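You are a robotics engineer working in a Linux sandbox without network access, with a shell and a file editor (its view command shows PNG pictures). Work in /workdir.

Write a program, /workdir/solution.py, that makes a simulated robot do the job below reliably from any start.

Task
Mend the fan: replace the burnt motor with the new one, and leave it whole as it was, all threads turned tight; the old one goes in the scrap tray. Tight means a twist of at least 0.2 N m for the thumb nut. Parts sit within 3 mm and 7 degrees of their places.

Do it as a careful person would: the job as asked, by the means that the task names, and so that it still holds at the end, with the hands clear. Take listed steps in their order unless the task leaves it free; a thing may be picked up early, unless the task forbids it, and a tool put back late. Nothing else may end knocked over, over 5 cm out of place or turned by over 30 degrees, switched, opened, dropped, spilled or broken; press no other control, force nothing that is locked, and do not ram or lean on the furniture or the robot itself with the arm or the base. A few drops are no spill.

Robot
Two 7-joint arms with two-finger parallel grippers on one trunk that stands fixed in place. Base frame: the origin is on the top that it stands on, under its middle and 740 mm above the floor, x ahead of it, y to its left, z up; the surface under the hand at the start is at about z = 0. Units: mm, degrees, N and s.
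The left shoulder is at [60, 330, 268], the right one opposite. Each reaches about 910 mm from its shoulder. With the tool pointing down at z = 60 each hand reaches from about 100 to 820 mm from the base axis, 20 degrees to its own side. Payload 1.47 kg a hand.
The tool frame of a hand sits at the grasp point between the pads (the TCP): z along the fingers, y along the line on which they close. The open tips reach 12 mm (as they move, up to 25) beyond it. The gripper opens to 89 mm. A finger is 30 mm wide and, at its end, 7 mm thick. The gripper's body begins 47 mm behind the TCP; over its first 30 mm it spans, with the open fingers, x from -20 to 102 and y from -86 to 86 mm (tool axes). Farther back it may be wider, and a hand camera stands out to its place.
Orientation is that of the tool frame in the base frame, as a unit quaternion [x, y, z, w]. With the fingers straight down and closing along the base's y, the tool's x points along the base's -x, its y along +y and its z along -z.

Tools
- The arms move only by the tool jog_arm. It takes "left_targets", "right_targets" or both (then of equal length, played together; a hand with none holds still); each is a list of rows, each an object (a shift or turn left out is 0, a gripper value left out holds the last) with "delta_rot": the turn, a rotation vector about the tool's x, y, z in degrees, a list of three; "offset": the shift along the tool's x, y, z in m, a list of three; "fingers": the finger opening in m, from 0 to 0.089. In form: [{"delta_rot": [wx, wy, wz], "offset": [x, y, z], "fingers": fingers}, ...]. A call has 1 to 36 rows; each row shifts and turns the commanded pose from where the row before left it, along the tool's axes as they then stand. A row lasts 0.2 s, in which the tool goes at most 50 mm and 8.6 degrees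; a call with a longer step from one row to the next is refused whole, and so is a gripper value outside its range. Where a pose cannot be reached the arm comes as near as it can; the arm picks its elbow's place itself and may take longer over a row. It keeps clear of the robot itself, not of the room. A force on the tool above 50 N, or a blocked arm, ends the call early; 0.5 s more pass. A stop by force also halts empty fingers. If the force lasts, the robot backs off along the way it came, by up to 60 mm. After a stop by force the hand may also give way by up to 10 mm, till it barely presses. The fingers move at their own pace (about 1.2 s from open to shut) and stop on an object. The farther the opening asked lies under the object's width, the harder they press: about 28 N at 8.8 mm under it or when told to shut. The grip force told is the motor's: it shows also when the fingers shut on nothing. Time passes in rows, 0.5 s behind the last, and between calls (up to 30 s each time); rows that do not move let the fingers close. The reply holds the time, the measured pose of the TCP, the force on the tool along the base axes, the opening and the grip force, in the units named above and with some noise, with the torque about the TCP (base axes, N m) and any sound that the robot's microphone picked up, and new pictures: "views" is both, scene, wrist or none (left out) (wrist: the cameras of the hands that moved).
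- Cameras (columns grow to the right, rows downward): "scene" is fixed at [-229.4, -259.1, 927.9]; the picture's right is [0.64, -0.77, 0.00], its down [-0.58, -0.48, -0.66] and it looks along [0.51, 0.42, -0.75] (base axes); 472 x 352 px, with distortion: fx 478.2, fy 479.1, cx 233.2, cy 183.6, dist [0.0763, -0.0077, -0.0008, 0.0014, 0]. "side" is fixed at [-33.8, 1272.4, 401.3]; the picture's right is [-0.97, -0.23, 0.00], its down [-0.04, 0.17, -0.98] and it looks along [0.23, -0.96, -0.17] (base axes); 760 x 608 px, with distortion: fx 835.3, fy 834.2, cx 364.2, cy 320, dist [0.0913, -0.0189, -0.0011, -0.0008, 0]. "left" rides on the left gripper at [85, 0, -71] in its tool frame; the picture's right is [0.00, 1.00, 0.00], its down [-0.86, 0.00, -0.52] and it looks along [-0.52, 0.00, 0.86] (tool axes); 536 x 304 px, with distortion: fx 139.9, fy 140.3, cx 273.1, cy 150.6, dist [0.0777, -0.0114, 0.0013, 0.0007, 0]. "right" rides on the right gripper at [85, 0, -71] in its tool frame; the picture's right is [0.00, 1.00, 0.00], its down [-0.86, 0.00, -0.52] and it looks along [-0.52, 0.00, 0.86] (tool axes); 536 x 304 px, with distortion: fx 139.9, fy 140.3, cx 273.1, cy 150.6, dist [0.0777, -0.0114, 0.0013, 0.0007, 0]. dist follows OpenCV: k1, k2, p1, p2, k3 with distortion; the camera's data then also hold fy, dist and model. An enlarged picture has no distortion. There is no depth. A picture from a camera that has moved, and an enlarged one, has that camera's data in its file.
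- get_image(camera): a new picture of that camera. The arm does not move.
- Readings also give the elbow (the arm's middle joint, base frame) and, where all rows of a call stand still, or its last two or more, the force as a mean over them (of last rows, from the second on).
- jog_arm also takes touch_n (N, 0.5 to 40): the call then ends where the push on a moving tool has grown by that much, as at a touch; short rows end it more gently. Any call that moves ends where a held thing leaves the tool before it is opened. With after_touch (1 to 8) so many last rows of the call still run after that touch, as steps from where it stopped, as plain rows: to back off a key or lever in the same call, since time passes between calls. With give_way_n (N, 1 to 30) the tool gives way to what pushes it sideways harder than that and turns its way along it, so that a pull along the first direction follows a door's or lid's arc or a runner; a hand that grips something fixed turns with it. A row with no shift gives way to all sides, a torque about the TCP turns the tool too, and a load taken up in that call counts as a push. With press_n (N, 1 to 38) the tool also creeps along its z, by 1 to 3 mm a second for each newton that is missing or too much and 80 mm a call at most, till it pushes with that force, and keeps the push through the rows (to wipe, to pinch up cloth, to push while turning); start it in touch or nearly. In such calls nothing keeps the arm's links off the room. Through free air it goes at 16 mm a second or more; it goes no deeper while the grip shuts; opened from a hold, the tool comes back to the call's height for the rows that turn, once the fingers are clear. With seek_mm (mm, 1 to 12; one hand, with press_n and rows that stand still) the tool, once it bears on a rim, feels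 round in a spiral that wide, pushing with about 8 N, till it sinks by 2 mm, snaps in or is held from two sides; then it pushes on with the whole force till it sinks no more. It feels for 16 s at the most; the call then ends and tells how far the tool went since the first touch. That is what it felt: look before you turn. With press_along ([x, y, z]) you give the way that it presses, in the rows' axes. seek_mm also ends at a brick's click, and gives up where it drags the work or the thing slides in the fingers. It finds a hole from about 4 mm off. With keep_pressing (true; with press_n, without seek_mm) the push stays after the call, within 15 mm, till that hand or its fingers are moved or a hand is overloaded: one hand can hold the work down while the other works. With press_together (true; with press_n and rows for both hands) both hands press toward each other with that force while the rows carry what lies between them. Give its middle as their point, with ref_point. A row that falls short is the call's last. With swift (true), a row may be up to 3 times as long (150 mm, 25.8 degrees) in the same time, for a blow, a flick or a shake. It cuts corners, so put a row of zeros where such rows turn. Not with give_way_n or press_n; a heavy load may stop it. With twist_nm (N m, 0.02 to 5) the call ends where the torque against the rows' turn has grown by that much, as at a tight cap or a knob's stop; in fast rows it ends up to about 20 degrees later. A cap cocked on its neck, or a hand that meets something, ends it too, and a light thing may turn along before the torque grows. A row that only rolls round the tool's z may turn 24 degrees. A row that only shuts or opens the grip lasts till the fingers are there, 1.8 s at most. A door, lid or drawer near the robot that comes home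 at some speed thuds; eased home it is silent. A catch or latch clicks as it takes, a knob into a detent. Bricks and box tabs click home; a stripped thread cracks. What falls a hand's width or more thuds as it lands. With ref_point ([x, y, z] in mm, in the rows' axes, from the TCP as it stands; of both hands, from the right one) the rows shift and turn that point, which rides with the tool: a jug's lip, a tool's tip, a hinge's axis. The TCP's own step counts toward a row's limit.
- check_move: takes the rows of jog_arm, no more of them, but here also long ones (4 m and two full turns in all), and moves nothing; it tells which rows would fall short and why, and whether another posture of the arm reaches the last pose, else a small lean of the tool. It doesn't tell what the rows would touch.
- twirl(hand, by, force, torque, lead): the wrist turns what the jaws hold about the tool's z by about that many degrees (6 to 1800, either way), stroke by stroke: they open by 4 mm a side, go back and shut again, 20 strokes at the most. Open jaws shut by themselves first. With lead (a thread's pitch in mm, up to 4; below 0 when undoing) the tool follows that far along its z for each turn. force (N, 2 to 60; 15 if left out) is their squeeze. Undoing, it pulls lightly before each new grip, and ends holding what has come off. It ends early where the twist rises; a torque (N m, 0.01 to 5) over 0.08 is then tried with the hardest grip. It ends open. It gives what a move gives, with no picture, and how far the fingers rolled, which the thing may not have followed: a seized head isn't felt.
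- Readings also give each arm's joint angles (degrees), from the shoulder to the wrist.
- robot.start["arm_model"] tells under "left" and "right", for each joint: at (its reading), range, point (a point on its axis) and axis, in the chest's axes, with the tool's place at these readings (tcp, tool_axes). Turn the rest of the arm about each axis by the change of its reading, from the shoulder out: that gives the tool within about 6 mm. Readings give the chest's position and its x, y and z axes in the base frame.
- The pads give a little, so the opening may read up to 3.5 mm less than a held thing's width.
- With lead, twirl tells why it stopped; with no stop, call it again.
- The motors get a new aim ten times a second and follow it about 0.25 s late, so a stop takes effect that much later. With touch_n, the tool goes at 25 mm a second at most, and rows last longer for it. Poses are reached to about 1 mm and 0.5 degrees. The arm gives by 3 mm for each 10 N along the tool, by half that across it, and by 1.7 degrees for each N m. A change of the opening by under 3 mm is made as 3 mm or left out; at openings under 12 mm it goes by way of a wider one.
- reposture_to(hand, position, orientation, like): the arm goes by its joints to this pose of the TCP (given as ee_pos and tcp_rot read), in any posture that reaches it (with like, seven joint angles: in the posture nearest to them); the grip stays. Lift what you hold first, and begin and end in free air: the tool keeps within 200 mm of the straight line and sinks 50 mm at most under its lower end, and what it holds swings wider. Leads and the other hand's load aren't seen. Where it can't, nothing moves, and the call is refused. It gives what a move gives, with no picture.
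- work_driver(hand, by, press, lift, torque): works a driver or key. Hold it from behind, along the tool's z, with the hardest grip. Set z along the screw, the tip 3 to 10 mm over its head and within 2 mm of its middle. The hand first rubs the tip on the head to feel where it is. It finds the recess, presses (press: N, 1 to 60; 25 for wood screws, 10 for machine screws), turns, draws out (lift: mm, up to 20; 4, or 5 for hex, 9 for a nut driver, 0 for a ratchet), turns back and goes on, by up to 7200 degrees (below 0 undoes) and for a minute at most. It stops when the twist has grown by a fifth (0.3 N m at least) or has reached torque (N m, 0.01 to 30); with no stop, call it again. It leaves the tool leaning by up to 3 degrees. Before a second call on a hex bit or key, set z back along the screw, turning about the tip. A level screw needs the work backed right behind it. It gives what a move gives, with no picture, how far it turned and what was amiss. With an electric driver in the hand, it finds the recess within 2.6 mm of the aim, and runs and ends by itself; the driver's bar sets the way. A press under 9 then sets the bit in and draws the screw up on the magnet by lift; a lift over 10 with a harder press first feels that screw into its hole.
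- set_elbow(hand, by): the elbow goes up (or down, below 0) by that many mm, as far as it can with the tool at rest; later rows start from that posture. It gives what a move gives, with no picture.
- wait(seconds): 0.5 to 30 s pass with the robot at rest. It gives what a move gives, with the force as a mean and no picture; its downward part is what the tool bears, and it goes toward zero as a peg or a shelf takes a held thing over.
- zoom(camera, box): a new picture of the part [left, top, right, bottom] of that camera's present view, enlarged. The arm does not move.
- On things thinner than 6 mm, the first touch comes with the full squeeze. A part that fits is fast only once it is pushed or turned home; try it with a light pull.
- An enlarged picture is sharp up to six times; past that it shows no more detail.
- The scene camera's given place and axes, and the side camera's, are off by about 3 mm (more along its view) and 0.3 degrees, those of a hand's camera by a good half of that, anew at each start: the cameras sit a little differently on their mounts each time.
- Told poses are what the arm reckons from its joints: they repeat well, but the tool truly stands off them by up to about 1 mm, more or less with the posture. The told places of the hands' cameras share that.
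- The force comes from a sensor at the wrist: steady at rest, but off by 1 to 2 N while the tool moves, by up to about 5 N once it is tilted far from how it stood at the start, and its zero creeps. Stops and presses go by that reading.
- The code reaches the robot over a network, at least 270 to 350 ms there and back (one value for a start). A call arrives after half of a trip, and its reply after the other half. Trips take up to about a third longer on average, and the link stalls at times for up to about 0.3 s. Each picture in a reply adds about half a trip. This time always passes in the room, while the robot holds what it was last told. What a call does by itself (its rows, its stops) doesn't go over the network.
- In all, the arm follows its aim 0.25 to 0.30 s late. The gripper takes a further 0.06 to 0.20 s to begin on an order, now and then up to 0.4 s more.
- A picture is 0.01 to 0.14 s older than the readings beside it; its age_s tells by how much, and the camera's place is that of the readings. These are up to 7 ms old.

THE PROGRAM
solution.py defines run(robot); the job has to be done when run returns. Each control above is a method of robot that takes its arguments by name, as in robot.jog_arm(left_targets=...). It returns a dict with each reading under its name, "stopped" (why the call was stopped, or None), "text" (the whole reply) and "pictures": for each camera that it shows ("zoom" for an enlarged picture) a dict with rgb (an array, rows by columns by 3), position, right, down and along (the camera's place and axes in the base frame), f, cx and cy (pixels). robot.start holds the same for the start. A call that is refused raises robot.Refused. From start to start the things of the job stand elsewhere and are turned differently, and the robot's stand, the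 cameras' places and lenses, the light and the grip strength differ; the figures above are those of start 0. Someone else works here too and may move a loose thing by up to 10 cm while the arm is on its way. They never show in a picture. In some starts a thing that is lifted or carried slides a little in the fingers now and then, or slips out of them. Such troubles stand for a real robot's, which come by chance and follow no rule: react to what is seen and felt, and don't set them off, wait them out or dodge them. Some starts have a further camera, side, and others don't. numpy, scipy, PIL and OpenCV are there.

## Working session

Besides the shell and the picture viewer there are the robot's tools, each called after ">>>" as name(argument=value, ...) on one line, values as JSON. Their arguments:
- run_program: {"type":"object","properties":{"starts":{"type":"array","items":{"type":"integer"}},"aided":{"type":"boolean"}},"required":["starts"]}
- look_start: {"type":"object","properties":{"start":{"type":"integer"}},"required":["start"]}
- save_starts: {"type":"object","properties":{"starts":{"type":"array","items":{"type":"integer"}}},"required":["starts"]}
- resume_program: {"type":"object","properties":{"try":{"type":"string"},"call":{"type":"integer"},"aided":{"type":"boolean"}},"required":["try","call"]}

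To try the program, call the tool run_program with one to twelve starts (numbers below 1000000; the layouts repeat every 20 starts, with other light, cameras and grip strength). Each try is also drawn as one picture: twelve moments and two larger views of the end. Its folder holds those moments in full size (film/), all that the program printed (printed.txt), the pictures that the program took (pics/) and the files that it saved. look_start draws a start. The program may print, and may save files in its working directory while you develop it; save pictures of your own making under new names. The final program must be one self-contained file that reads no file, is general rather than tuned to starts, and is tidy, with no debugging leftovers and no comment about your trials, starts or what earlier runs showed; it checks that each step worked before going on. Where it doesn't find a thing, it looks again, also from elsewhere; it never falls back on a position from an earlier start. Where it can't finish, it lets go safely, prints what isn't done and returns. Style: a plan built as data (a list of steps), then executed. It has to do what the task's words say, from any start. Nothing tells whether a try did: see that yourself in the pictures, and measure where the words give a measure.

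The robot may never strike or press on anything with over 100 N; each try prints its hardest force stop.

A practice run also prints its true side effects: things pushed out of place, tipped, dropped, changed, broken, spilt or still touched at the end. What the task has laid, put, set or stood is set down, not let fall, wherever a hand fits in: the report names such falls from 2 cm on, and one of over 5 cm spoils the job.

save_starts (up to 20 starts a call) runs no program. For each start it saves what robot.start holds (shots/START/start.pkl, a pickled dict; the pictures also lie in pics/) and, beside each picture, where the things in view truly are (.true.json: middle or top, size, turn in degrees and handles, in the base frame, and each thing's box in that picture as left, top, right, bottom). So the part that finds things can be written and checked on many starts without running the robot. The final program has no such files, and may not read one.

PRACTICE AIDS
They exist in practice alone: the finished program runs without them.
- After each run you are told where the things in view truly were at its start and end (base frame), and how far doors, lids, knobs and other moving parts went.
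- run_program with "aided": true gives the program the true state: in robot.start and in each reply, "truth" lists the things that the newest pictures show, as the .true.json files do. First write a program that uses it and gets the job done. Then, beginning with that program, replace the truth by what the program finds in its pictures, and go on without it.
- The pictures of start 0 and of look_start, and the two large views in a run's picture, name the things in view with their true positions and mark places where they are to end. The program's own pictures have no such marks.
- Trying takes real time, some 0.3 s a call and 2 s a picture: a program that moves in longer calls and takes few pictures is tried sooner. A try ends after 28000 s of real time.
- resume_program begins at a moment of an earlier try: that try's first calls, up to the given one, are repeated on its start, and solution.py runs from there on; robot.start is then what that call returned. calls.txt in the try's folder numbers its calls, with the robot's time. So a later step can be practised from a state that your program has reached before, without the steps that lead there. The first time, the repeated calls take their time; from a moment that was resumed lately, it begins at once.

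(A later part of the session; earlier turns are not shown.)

```bash
cd /workdir; sed -n 401,790p src/f_job.py
```

```text
            bodies = [(part.shape, self.frame.pose * upright(yaw=turn) * part.seat) for part in parts]
            scores[turn] = np.mean([fit(views, *body, [1, 1, 0, 0, 0, 1], [b for b in bodies if b is not body])[1]
                                    for body in bodies])
        turn = max(scores, key=scores.get)
        if scores[turn] < 0.5:
            raise Trouble("the parts in the fan are not seen")
        for name in ("wheel", "guard"):
            self.things[name].seat = upright(yaw=-turn) * self.things[name].seat
        self.room.note(self.frame, self.frame.pose * upright(yaw=turn))

    # Taking hold and letting go

    def reach(self, part, places=(), arms=None):
        """Bring an open hand round a part, in a grip that also suits the places it will go to."""
        _, arm, grip = self.room.best_grip(part, places, arms)
        if arm is None:
            part.place = "fan" if part.place == "fan" else "lost"
            raise Trouble(f"no hand can get at the {part.name}")
        self.working, arm.grip = (arm, grip.tool(part.pose)), grip
        if grip.makeshift and part.place == "table":
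            looker, poses = self.finder.viewpoints(part.pose(part.shape.middle))
            for pose in poses[:1]:
                self.room.travel(looker, pose)
                self.finder.check(looker, part)
        self.room.travel(arm, *self.room.way(part, part.pose, grip))
        arm.set_fingers(grip.opening)
        if not arm.can_move(grip.tool(part.pose)):
            raise Trouble(f"the {arm.side} hand cannot go down to the {part.name}")
        if part.place == "fan":
            self.finder.check(arm, self.frame)
        elif not grip.makeshift:
            self.finder.check(arm, part)
            arm.settle(grip.tool(part.pose).at_height(125))
            self.finder.check(arm, part)
        tool = grip.tool(part.pose)
        arm.settle(drawn(tool, 45 if grip.makeshift else min(part.shape.high[2] + 10, 75)))
        if arm.move(tool, step=4, touch=6):
            if arm.pose.t[2] > tool.t[2] + 2.5:
                part.place = "lost"
                raise Trouble(f"the fingers met something on their way to the {part.name}")
            tool = tool.at_height(arm.pose.t[2] + 1)
        arm.settle(tool)
        return arm

    def grasp(self, arm, part):
        held = arm.grip.pose
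        arm.grip.pose = held.shifted((arm.pose.inverse(part.pose.t) - held.t) * [1, 0, 1])
        arm.set_fingers(0)
        arm.load, part.place = (part, "hand") if arm.holds else (None, "lost")
        if not arm.load:
            raise Trouble(f"the fingers missed the {part.name}")

    def release(self, arm, place):
        part, arm.load = arm.load, None
        part.place = place
        self.room.note(part, arm.pose * arm.grip.pose)
        arm.set_fingers(arm.grip.opening)

    def rise(self, arm):
        """Go up to the height of travel; as long as the hand is among things, stop at any touch."""
        if arm.pose.t[2] < HOVER - 3:
            if arm.move(drawn(arm.aim, np.clip(140 - arm.pose.t[2], 12, 45)), step=4, touch=12):
                raise Trouble(f"the {arm.side} hand is caught")
            arm.move(above(arm.aim), step=20)

    def pick_up(self, part, places=()):
        arm = self.reach(part, places)
        self.grasp(arm, part)
        self.rise(arm)

    def carry(self, places):
        """Bring the load above the best of these places."""
        arm = self.carrier
        _, place = self.room.best_place(arm.load, places, arm, arm.grip)
        if place is None:
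            raise Trouble(f"the {arm.load.name} cannot be brought to its place")
        self.working = arm, arm.grip.tool(place)
        self.room.travel(arm, *self.room.way(arm.load, place, arm.grip))
        return arm, place

    def lower(self, arm, place, where):
        """Set the load down from above place, by touch."""
        part = arm.load
        if not arm.grip.makeshift:
            self.finder.check_grip(arm)
        tool = arm.grip.tool(place)
        if not arm.can_move(tool):
            raise Trouble(f"the {arm.side} hand cannot go down there")
        arm.move(tool.raised(45), step=25)
        touched = arm.move(tool.raised(12), step=5, touch=4) or arm.move(tool.raised(-8), step=1.5, touch=2.5)
        if not touched or arm.pose.t[2] > tool.t[2] + (25 if arm.grip.makeshift else 11):
            raise Trouble(f"the {part.name} did not come to stand")
        self.release(arm, "lost" if arm.grip.makeshift else where)
        part.pose = place
        self.rise(arm)
        if part.place == where:
            self.finder.check(arm, part)

    def park(self, part):
        """Put the part that is in the hand down on the mat, as near to upright as the grip allows."""
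        arm = self.carrier
        places = (self.room.best_place(part, self.finder.bare_places(arm, rest), arm, arm.grip, rest.lean < 1)[1]
                  for rest in part.rests(arm.grip) or [Pose()])
        _, place = self.carry(list(islice(filter(None, places), 1)))
        self.finder.watch(arm)
        self.lower(arm, place, "table")

    def recover(self, part):
        """Find a part that is lost, and get one that lies or is held anyhow to stand on the mat."""
        for _ in range(6):
            if part.place == "lost":
                self.finder.hunt(part)
            if part.place == "astray":
                self.pick_up(part)
            if part.place != "hand" or not self.carrier.grip.makeshift:
                return
            self.park(part)
        raise Trouble(f"the {part.name} will not stand")

    def fetch(self, part, places):
        """Get a part into a hand, in a grip that suits one of these places.  Where it stands
        awkwardly for that, it is first put down somewhere else."""
        for _ in range(3):
            if part.place == "table":
                self.pick_up(part, places)
            arm = self.carrier
            if not arm.grip.makeshift and self.room.best_place(part, places, arm, arm.grip)[1]:
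                return
            self.park(part)
            self.recover(part)
        raise Trouble(f"no grip suits the {part.name}")

    def hold_down(self, part):
        """Hold the frame down with one hand, so that the other can pull a part off."""
        arm, way = self.room.best_hold(part)
        self.working = arm, self.frame.pose * way[0]
        self.room.travel(arm, *(self.frame.pose * pose for pose in way))
        arm.set_fingers(0)
        self.finder.check(arm, self.frame)
        tool, *way = (self.frame.pose * pose for pose in way)
        arm.move(way[0], step=25)
        arm.way_back = [tool.raised(10), *way]
        if (arm.move(tool.raised(8), step=5, touch=5) or not arm.move(tool.raised(-5), step=1.5, touch=3)
                or abs(arm.pose.t[2] - tool.t[2]) > 5):
            raise Trouble("the fingers did not come to bear on the frame")
        arm.push(np.array([0, 0, 35.0]))
        arm.station = arm.joints, arm.pose
        return arm

    def end_hold(self, arm):
        way, arm.way_back = arm.way_back, []
        for pose, step in zip(way, (4, 15, 30)):
            arm.move(pose, step=step)

    # Taking the fan apart

    def pull(self, part, places=()):
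        """Draw a part straight up out of the fan."""
        holder = self.hold_down(part) if part.tight else None
        arm = self.reach(part, places, [self.room.other(holder)] if holder else None)
        self.grasp(arm, part)
        if holder:
            arm.move(arm.aim.raised(22), step=1.5)
        elif arm.move(arm.aim.raised(part.lead), step=2.5, touch=9):
            arm.push(np.zeros(3))
            self.release(arm, "fan")
            part.tight = True
            raise Trouble(f"the {part.name} sits tight")
        self.rise(arm)
        if holder:
            self.end_hold(holder)

    def take_off(self, part):
        if part.place == "fan":
            self.pull(part)
        if part.place == "hand":
            self.park(part)
        self.recover(part)

    def lift_off(self, arm, nut):
        """Undo the nut that a hand stands round, and lift it off its stud."""
        if nut.turns < 1:       # one that has only just met its thread jams, unless it is first turned on a little
            nut.turns, strokes = max(nut.turns, 0), Strokes(arm, nut, 1)
            strokes.turn(180, 8, twist=0.1)
            strokes.open_at(0)
        Strokes(arm, nut, -1).undo()
        arm.move(arm.aim.raised(THREAD))
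        nut.pose = nut.pose.raised(THREAD)
        self.grasp(arm, nut)
        if arm.move(arm.aim.raised(nut.lead), step=1, touch=4):
            self.release(arm, "fan")
            nut.turns = 0.5
            raise Trouble(f"the {nut.name} is still on its thread")
        self.rise(arm)

    def unscrew(self, nut):
        if nut.place == "fan":
            self.lift_off(self.reach(nut), nut)
        self.take_off(nut)

    def scrap(self, motor):
        tray = self.things["tray"]
        spots = sorted(product((-22, 0, 22), repeat=2), key=np.linalg.norm)
        places = [upright(x, y, 4, yaw) for x, y in spots for yaw in range(0, 360, 45)]
        places = [tray.pose * place for place in places if gap([(motor.shape, place.raised(10))], [(TRAY, Pose())]) > 8]
        if motor.place == "fan":
            self.pull(motor, places)
        if motor.place != "tray":
            self.fetch(motor, places)
            arm, place = self.carry(places)
            inside = tray.pose.inverse * place
            self.finder.check(arm, tray)
            self.lower(arm, tray.pose * inside, "tray")
        if motor.place != "tray":
            raise Moved(f"the {motor.name} may not lie in the tray")

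    # Building it up again

    def ease_in(self, arm, tool, rest_at):
        """Lower the load till it bears, at most rest_at mm above its seat.  Where it is held up sooner, it is
        first pressed a little and left to slide in, and then moved round.  Tells whether it has got there."""
        idle, heights = arm.force, [np.inf]
        for _ in range(8):
            if not arm.move(arm.aim.at_height(tool.t[2] - 5), step=2, touch=4):
                break
            arm.push(idle + [0, 0, 8], rounds=3)
            heights.append(arm.pose.t[2])
            if heights[-1] < tool.t[2] + rest_at + 2:
                arm.push(idle, rounds=2)
                return True
            if heights[-1] > heights[-2] - 0.5:
                arm.seek()
                if arm.pose.t[2] > heights[-1] - 1:
                    break
            arm.push(idle, rounds=1)
        return False

    def offer(self, part, rest_at=0.0):
        """Bring a part down into the fan till it rests there, rest_at mm above its seat."""
        yaws = part.handlings[0].yaws if part.sweep else [0]
        seats = [self.room.seat(part) * upright(yaw=yaw) for yaw in yaws]
        self.fetch(part, seats)
        arm, seat = self.carry(seats)
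        seat = self.frame.pose.inverse * seat
        for _ in range(2):
            self.finder.check(arm, self.frame)
            self.finder.check_grip(arm)
            tool = arm.grip.tool(self.frame.pose * seat)
            if arm.grip.makeshift:
                raise Slipped(f"the {part.name} lies askew in the fingers")
            if not arm.can_move(tool):
                raise Trouble(f"the {arm.side} hand cannot go down into the fan")
            arm.settle(tool.raised(part.lead + 12))
            if self.ease_in(arm, tool, rest_at):
                return arm, tool
            self.rise(arm)
        raise Trouble(f"the {part.name} does not go into its place")

    def leave(self, arm, part):
        """Draw the open hand back from a part in the fan, and see that it sits there."""
        self.rise(arm)
        if not self.finder.sits(arm, part):
            part.place = "lost"
            raise Trouble(f"the {part.name} is not seen in its place")

    def put_in(self, part):
        if part.place != "fan":
            arm, _ = self.offer(part)
            self.release(arm, "fan")
            self.leave(arm, part)

    def snap_on(self, part):
        if part.place == "fan":
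            arm = self.reach(part)
            self.grasp(arm, part)
        else:
            arm, _ = self.offer(part, rest_at=5.5)
        for force in (12, 24, 34, 42):
            if arm.push(np.array([0, 0, force]), rounds=2, until="heard"):
                break
        arm.push(np.zeros(3))
        if not arm.move(arm.aim.raised(6), step=0.5, touch=3):
            raise Trouble(f"the {part.name} has not caught")
        arm.push(np.zeros(3))
        self.release(arm, "fan")
        self.leave(arm, part)

    def screw_on(self, nut):
        if nut.place == "fan":
            arm = self.reach(nut)
        else:
            nut.turns = 0
            arm, tool = self.offer(nut, rest_at=THREAD)
            self.release(arm, "fan")
            arm.move(arm.aim.at_height(tool.t[2]), step=2)
        strokes = Strokes(arm, nut, 1)
        if not strokes.run_down():
            strokes.open_at(0)
            self.lift_off(arm, nut)
            raise Trouble(f"the {nut.name} has not taken its thread")
        strokes.tighten()
        self.leave(arm, nut)

    def clear_hands(self):
        for arm in self.arms:
            self.room.rest(arm)

    # Going through the plan

    def back_off(self):
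        """Get both hands up into free air."""
        for arm in sorted(self.arms, key=lambda arm: bool(arm.way_back)):
            if arm.way_back:
                self.end_hold(arm)
            elif arm.pose.t[2] < HOVER - 3:
                if not arm.load and arm.read("gripper_force") > 3:
                    arm.set_fingers(min(89, arm.opening + 14))
                self.rise(arm)

    def carry_out(self, step, names):
        """Do one step, beginning it again where it goes wrong."""
        self.room.failures, patience = [], 9
        while True:
            try:
                self.working = None
                self.back_off()
                for thing in sorted(self.things.values(), key=lambda it: (it.place != "hand", it.place != "lost")):
                    self.recover(thing)
                return step(self, *(self.things[name] for name in names))
            except Trouble as trouble:
                patience -= 3 if isinstance(trouble, Missing) else 1
                if patience <= 0:
                    raise
                print(f"Beginning a step again: {trouble}")
                if self.working and not isinstance(trouble, (Moved, Slipped)):
                    self.room.failures.append(self.working)
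                    if self.carrier:
                        self.carrier.grip.makeshift = True

    def give_up(self):
        """Put down what is held and draw back, as far as that can be done."""
        for action in (self.back_off, lambda: self.carrier and self.park(self.carrier.load), self.clear_hands):
            try:
                action()
            except Trouble as trouble:
                print(f"While drawing back: {trouble}")


PLAN = [
    (Job.survey, "leaflet", "tray", "frame", "new motor"),
    (Job.calibrate, "frame"),
    (Job.take_off, "guard"),
    (Job.note_yaw, "wheel"),
    (Job.take_off, "wheel"),
    (Job.note_layout, "burnt motor", "bridge", "first nut", "second nut"),
    (Job.unscrew, "first nut"),
    (Job.unscrew, "second nut"),
    (Job.take_off, "bridge"),
    (Job.take_off, "grommet"),
    (Job.scrap, "burnt motor"),
    (Job.put_in, "new motor"),
    (Job.put_in, "grommet"),
    (Job.put_in, "bridge"),
    (Job.screw_on, "first nut"),
    (Job.screw_on, "second nut"),
    (Job.put_in, "wheel"),
    (Job.snap_on, "guard"),
    (Job.clear_hands,),
]


def run(robot):
    job = Job(robot)
    for done, (step, *names) in enumerate(PLAN):
        try:
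            job.carry_out(step, names)
        except Trouble as trouble:
            print(f"Giving up: {trouble}")
            job.give_up()
            print("Not done:", "; ".join(f"{step.__name__} {', '.join(names)}".replace("_", " ").strip()
                                         for step, *names in PLAN[done:]))
            return
    print("The fan is mended.")
```

```bash
cd /workdir; cat dev/hb2.py; echo ------; cat dev/hb.py; echo ------; cat dev/sub.py; echo -----; cat dev/harness.py; ls dev runs | head -150 | tr '\n' ' '
```

```text
import sys
__name__='x'
exec(open('/workdir/dev/hb.py').read())
half=int(sys.argv[1]); sel=sys.argv[2:]; n=0
for run,k,r,t,d in cases():
    if sel and not any(s in f'{run}:{k}:' for s in sel): continue
    if k>12 and not sel: continue
    n+=1
    if half<2 and n%2!=half: continue
    job,part,vs=load(run,r); f=job.finder
    t0=time.process_time()
    pose,s=f.match(vs,part,r['point'],35+part.shape.size/2)
    mid=pose(part.shape.middle)
    e=np.linalg.norm(mid-t['centre']) if t else -1
    flag='' if t is None else ('BAD' if s>0.5 and (e>7.5 or abs(pose.lean-t['tilt'])>9) else 'MISS' if s<0.65 and d<35+part.shape.size/2 else '')
    print(run,k,r['part'],'d',round(d),'s',round(s,2),'err',round(e),'lean',round(pose.lean),t and t['tilt'],'cpu',round(time.process_time()-t0),flag,flush=True)
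------
# hunt benchmark: python dev/hb.py [filter...]
exec(open('/workdir/dev/base.py').read())
cv2.setNumThreads(1)
TN={"bridge": "motor bridge", "first nut": "thumb nut", "second nut": "thumb nut", "wheel": "fan wheel", "guard": "fan guard"}
def cases(pattern='03[4-9]_*'):
    for f in sorted(glob.glob(f'/workdir/runs/{pattern}/rounds.pkl')):
        run=f.split('/')[-2]; P=None; seen=[]
        for k,r in enumerate(pickle.load(open(f,'rb'))):
            if r['margin']>=170 or len(r['views'])<2: continue
            ts=[t for T in r['truth'] for t in T.get(TN.get(r['part'],r['part']),[])]
            t=min(ts,key=lambda t:np.linalg.norm(t['centre'][:2]-r['point'][:2]),default=None)
            d=np.linalg.norm(t['centre'][:2]-r['point'][:2]) if t else 999
            key=(r['part'],*np.round(r['point']/15))
            if key in seen: continue
            seen.append(key)
            yield run,k,r,t,d
_P={}
def load(run,r):
    if run not in _P: _P[run]=pics_of(run)
    job=bare_job(int(run.split('start')[1])); restore(job,r['state'])
    vs=[]
    for x in r['views']:
        f=_P[run][x['n']]; p=pic(f)
        side=min(('left','right'),key=lambda s:abs(json.load(open(f'/workdir/runs/{run}/pics/000_{s}.json'))['f']*0))
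        v=View(p,fingers=[(gripper(x['opening']),Pose(*x['tool']))],cast=View(pic(f'/workdir/runs/{run}/pics/000_{side}.png')).cast()); v.camera=Pose(*x['camera']); v.eye=v.camera.t; vs.append(v)
    return job,job.things[r['part']],vs
if __name__=='__main__':
    for run,k,r,t,d in cases(): print(run,k,r['part'],r['point'],t and (t['centre'],t['tilt']),round(d))
------
def sub(f,a,b,n=1):
    f='/workdir/'+(f if '/' in f else __import__('glob').glob('/workdir/src/'+f+'_*.py')[0][9:])
    s=open(f).read(); assert s.count(a)==n,(f,a,s.count(a)); open(f,'w').write(s.replace(a,b))
-----


# ===== development harness (not part of the final program) =====
import pickle as _pk, time as _tm, sys as _sys, os as _os
np.set_printoptions(precision=1, suppress=True, linewidth=220)
cv2.setNumThreads(1)
_log = open("log.txt", "w", buffering=1); _S = dict(n=0, truth={}, job=None, t0=_tm.time(), fits=[], pic=0)
def _say(*a): print(*a, file=_log)
def _p(p): return f"{p.t} y{p.yaw:.1f}" + (f" l{p.lean:.1f}" if p.lean > .3 else "")
_TN = {"frame": "fan frame", "tray": "scrap tray", "bridge": "motor bridge", "first nut": "thumb nut", "second nut": "thumb nut", "wheel": "fan wheel", "guard": "fan guard"}
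def _vs(thing, pose):
    ts = _S["truth"].get(_TN.get(thing.name, thing.name))
    if not ts: return ""
    out = []
    for t in ts:
        off = {"new motor": (-14, 0, 0), "burnt motor": (-14, 0, 0), "fan wheel": (-0.6, 1.2, 0)}.get(t["name"], (0, 0, 0))
        tp = upright(*t["centre"][:2], t["foot_top_z"][0], t["yaw"] + 90) * Pose(off)
        out.append((np.linalg.norm(pose.t - tp.t), f" ERR {pose.t - tp.t} {wrap(pose.yaw - tp.yaw, max(thing.shape.period, 1)):.1f} tilt {t['tilt']}"))
    return min(out)[1]
_call = Link.call
def _logged(self, control, **kw):
    try: r = _call(self, control, **kw)
    except Trouble as e:
        _say(f"  [{_S['n']}] REFUSED {control} {e} {[(k, np.round(v, 2).tolist()) for k, v in kw.items() if k in ('position', 'orientation', 'like')]} {kw.get('hand')} at {[self.readings[s + '_joint angles'] for s in ('left', 'right')]}"); raise
    _S["n"] += 1
    if r.get("pictures") and r.get("truth") is not None:
        _S["truth"] = {}
        for t in r["truth"]: _S["truth"].setdefault(t["name"], []).append(t)
    if control in ("zoom", "get_image"):
        _S["pic"] = _S["n"]; return r
    if control == "check_move":
        if "every row" not in r["text"]: _say(f"  [{_S['n']}] check_move {r['text']}")
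        return r
    side = kw.get("hand") or ("left" if "left_targets" in kw else "right")
    g = lambda k: np.array(self.readings[f"{side}_{k}"], float)
    R = Rotation.from_quat(g("tcp_rot")).as_matrix()
    rows = kw.get(side + "_targets", [])
    opts = {k: v for k, v in kw.items() if k not in (side + "_targets", "hand", "position", "orientation", "like")}
    if "like" in kw and np.abs(np.array(kw["like"]) - g("joint angles")).max() > 3: opts["LIKE"] = np.array(kw["like"]).round().astype(int).tolist()
    fing = [row["fingers"] for row in rows if "fingers" in row]
    extra = [l for l in r["text"].split("\n") if not l.startswith(("left_", "right_", "chest", "time_s", "head pan", "stopped in row", "stops so far")) and "joints allow" not in l]
    _say(f"  [{_S['n']}] t={self.readings['time_s']:.0f} {side[0]} {control[:4]}{len(rows) or ''} {opts or ''}{fing or ''} p={g('ee_pos')} y{np.degrees(np.arctan2(R[1,0],R[0,0])):.0f} l{180-Pose(R=R).lean:.1f} F={g('contact_force')} T={g('ft_torque')[2]:.2f} w={g('grip_width')} g={g('gripper_force')} j={g('joint angles').round().astype(int)} {(r['stopped'] or '').replace('the force on the tool changed by as much as was asked', 'TOUCH').split('; the commanded')[0][:140]} {' | '.join(extra)[:160]}")
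    return r
Link.call = _logged
_look = Arm.look
def _looked(self, *a, **k):
    v = _look(self, *a, **k); v.n = _S["n"]; v.opening = round(self.opening); v.truth = _S["truth"]; return v
Arm.look = _looked
_names = {id(v): k for k, v in globals().items() if isinstance(v, Shape)}
def _vw(v): return dict(n=v.n, camera=(v.camera.t, v.camera.R), opening=v.opening, tool=(v.fingers[0][1].t, v.fingers[0][1].R))
_fit = fit
def fit(views, shape, guess, play, others=(), axes=np.eye(3)):
    pose, score = _fit(views, shape, guess, play, others, axes)
    who = _sys._getframe(1).f_code.co_name
    if who in ("examine", "rated"): return pose, score
    job = _S["job"]; cands = [t for t in job.things.values() if t.shape is shape]
    thing = min(cands, key=lambda t: np.linalg.norm(t.pose.t - guess.t) if t.pose and t.place != "hand" else 0 if t.place == "hand" and guess.t[2] > 100 else 999)
    _say(f"    fit {who} #{views[0].n} {thing.name} s={score:.2f} like={likeness(views[0], shape, pose):.2f} {_p(pose)} d={(pose.t - guess.t) @ axes} {guess.turn_to(pose)}{_vs(thing, pose)}")
    _S["fits"].append(dict(views=[_vw(v) for v in views], who=who, shape=_names[id(shape)], guess=(guess.t, guess.R), pose=(pose.t, pose.R), play=list(play), axes=axes, score=score,
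        others=[(_names.get(id(s)), p.t, p.R) for s, p in others], truth=views[0].truth))
    return pose, score
def _state(job):
    return dict(things={k: (t.pose and (t.pose.t, t.pose.R), t.seat and (t.seat.t, t.seat.R), t.place, t.tight) for k, t in job.things.items()},
                mounts=[a.mount for a in job.arms], low=job.room.low, high=job.room.high)
_look_round = Finder.look_round
def _looked_round(self, point, margin):
    views = _look_round(self, point, margin); _say(f"    look_round {point} {margin:.0f} {[v.n for v in views]}")
    _S.setdefault("rounds", []).append(dict(views=[_vw(v) for v in views], point=point, margin=margin, state=_state(_S["job"]), truth=[v.truth for v in views], part=_S.get("hunted")))
    _pk.dump(_S["rounds"], open("rounds.pkl", "wb")); return views
Finder.look_round = _looked_round
_hunt = Finder.hunt
def _hunted(self, part):
    _S["hunted"] = part.name; _say(f"    hunt {part.name} last {_p(part.pose)}"); t0 = _tm.process_time()
    _hunt(self, part); _say(f"    found {part.name} {part.place} {_p(part.pose)} mid {part.pose(part.shape.middle)} cpu {_tm.process_time() - t0:.0f} TRUE {[(t['centre'], t['tilt']) for t in _S['truth'].get(_TN.get(part.name, part.name), [])]}")
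Finder.hunt = _hunted
_best_grip = Room.best_grip
def _gripped(self, part, *a, **k):
    r = _best_grip(self, part, *a, **k)
    if _sys._getframe(1).f_code.co_name == "reach": _say(f"    grip {part.name} cost {r[0]:.1f}", r[1] and f"{r[1].side} makeshift {r[2].makeshift} short {r[2].short:.1f} tool {_p(r[2].tool(part.pose))}")
    return r
Room.best_grip = _gripped
_rise = Job.rise
def _risen(self, arm):
    part = arm.load; key = part and (part.name, _S["step"])
    if part and key in _S.get("drops", {}) and arm.pose.t[2] < 150:
        h, dx, dy = _S["drops"].pop(key); _say(f"    TEST DROP {key} {h} {dx} {dy}")
        arm.move(arm.aim.raised(h), step=4); arm.move(arm.aim.shifted([dx, dy, 0]), step=4)
        arm.jog([{"fingers": (arm.grip.width + 8) / 1000}, {}, {}, {"fingers": 0}, {}])
    _rise(self, arm)
Job.rise = _risen
_calibrate = calibrate
def calibrate(*a):
    m, p = _calibrate(*a); _say("    mount", m.round(2).tolist(), _p(p), _vs(_S["job"].frame, p)); return m, p
_search = Chart.search
def _searched(self, shape, *a, **k):
    r = _search(self, shape, *a, **k); _say("    search", [k for k, v in globals().items() if v is shape], [(round(s, 2), p.t[:2].round().tolist(), round(p.yaw)) for s, p in r]); return r
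Chart.search = _searched
_carry_out = Job.carry_out
def _carried(self, step, names):
    if _S["job"] is None and globals().get("DROPS"): _S["drops"] = DROPS(self)
    _S["job"] = self; _S["step"] = step.__name__
    _say(f"== {step.__name__} {names} call {_S['n']} real {_tm.time() - _S['t0']:.0f} cpu {_tm.process_time():.0f}")
    try: return _carry_out(self, step, names)
    finally:
        _pk.dump(_S["fits"], open("fits.pkl", "wb"))
        _pk.dump(_state(self), open(f"state_{_S['n']:04d}.pkl", "wb"))
Job.carry_out = _carried
_print = print
def print(*a, **k):
    _print(*a, **k)
    if "file" not in k: _print("!!", *a, file=_log)
if globals().get("STEPS"): PLAN = PLAN[:STEPS]
dev: at.py base.py d1.py d2.py d3.py dims.py drops1.txt drops2.txt drops3.txt dry.py dryall.sh e1.py e10.py e11.py e12.py e13.py e2.py e3.py e4.py e5.py e6.py e7.py e8.py e9.py exp.sh harness.py hb.py hb2.py hb3.py hb4.py hold0.py kin0.py lib0.py lint.py mkdrops.py model16.py ortho.py p1.py pm.py refit.py sk.py sk2.py slips.py src_021 src_029 src_034 src_036 src_037 sub.py t1.py t10.py t11.py t2.py t20.py t3.py t4.py t5.py t6.py t7.py t8.py t9.py x1.py x2.py x3.py x4.py x5.py x6.py x7.py xlib.py  runs: 002_start19 003_start19 004_start16 005_start16 006_start0 007_start16 008_start16 009_start16 010_start16 011_start16 012_start16 013_start16 014_start16 015_start16 016_start16 017_start16 018_start14 018_start18 018_start2 018_start5 019_start0 019_start1 019_start14 019_start16 019_start17 019_start19 019_start2 019_start5 020_start0 020_start14 021_start0 021_start1 021_start14 021_start16 021_start17 021_start18 021_start19 021_start2 021_start5 021_start9 022_start14 023_start14 024_start14 025_start18 026_start18 027_start18 029_start0 029_start1 029_start11 029_start13 029_start14 029_start18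 029_start19 029_start2 029_start3 029_start5 029_start7 029_start9 030_start3 031_start5 032_start5 033_start1 033_start14 034_start0 034_start1 034_start10 034_start11 034_start13 034_start17 034_start19 034_start2 034_start3 034_start5 034_start7 034_start9 035_start2 036_start1 036_start10 
```

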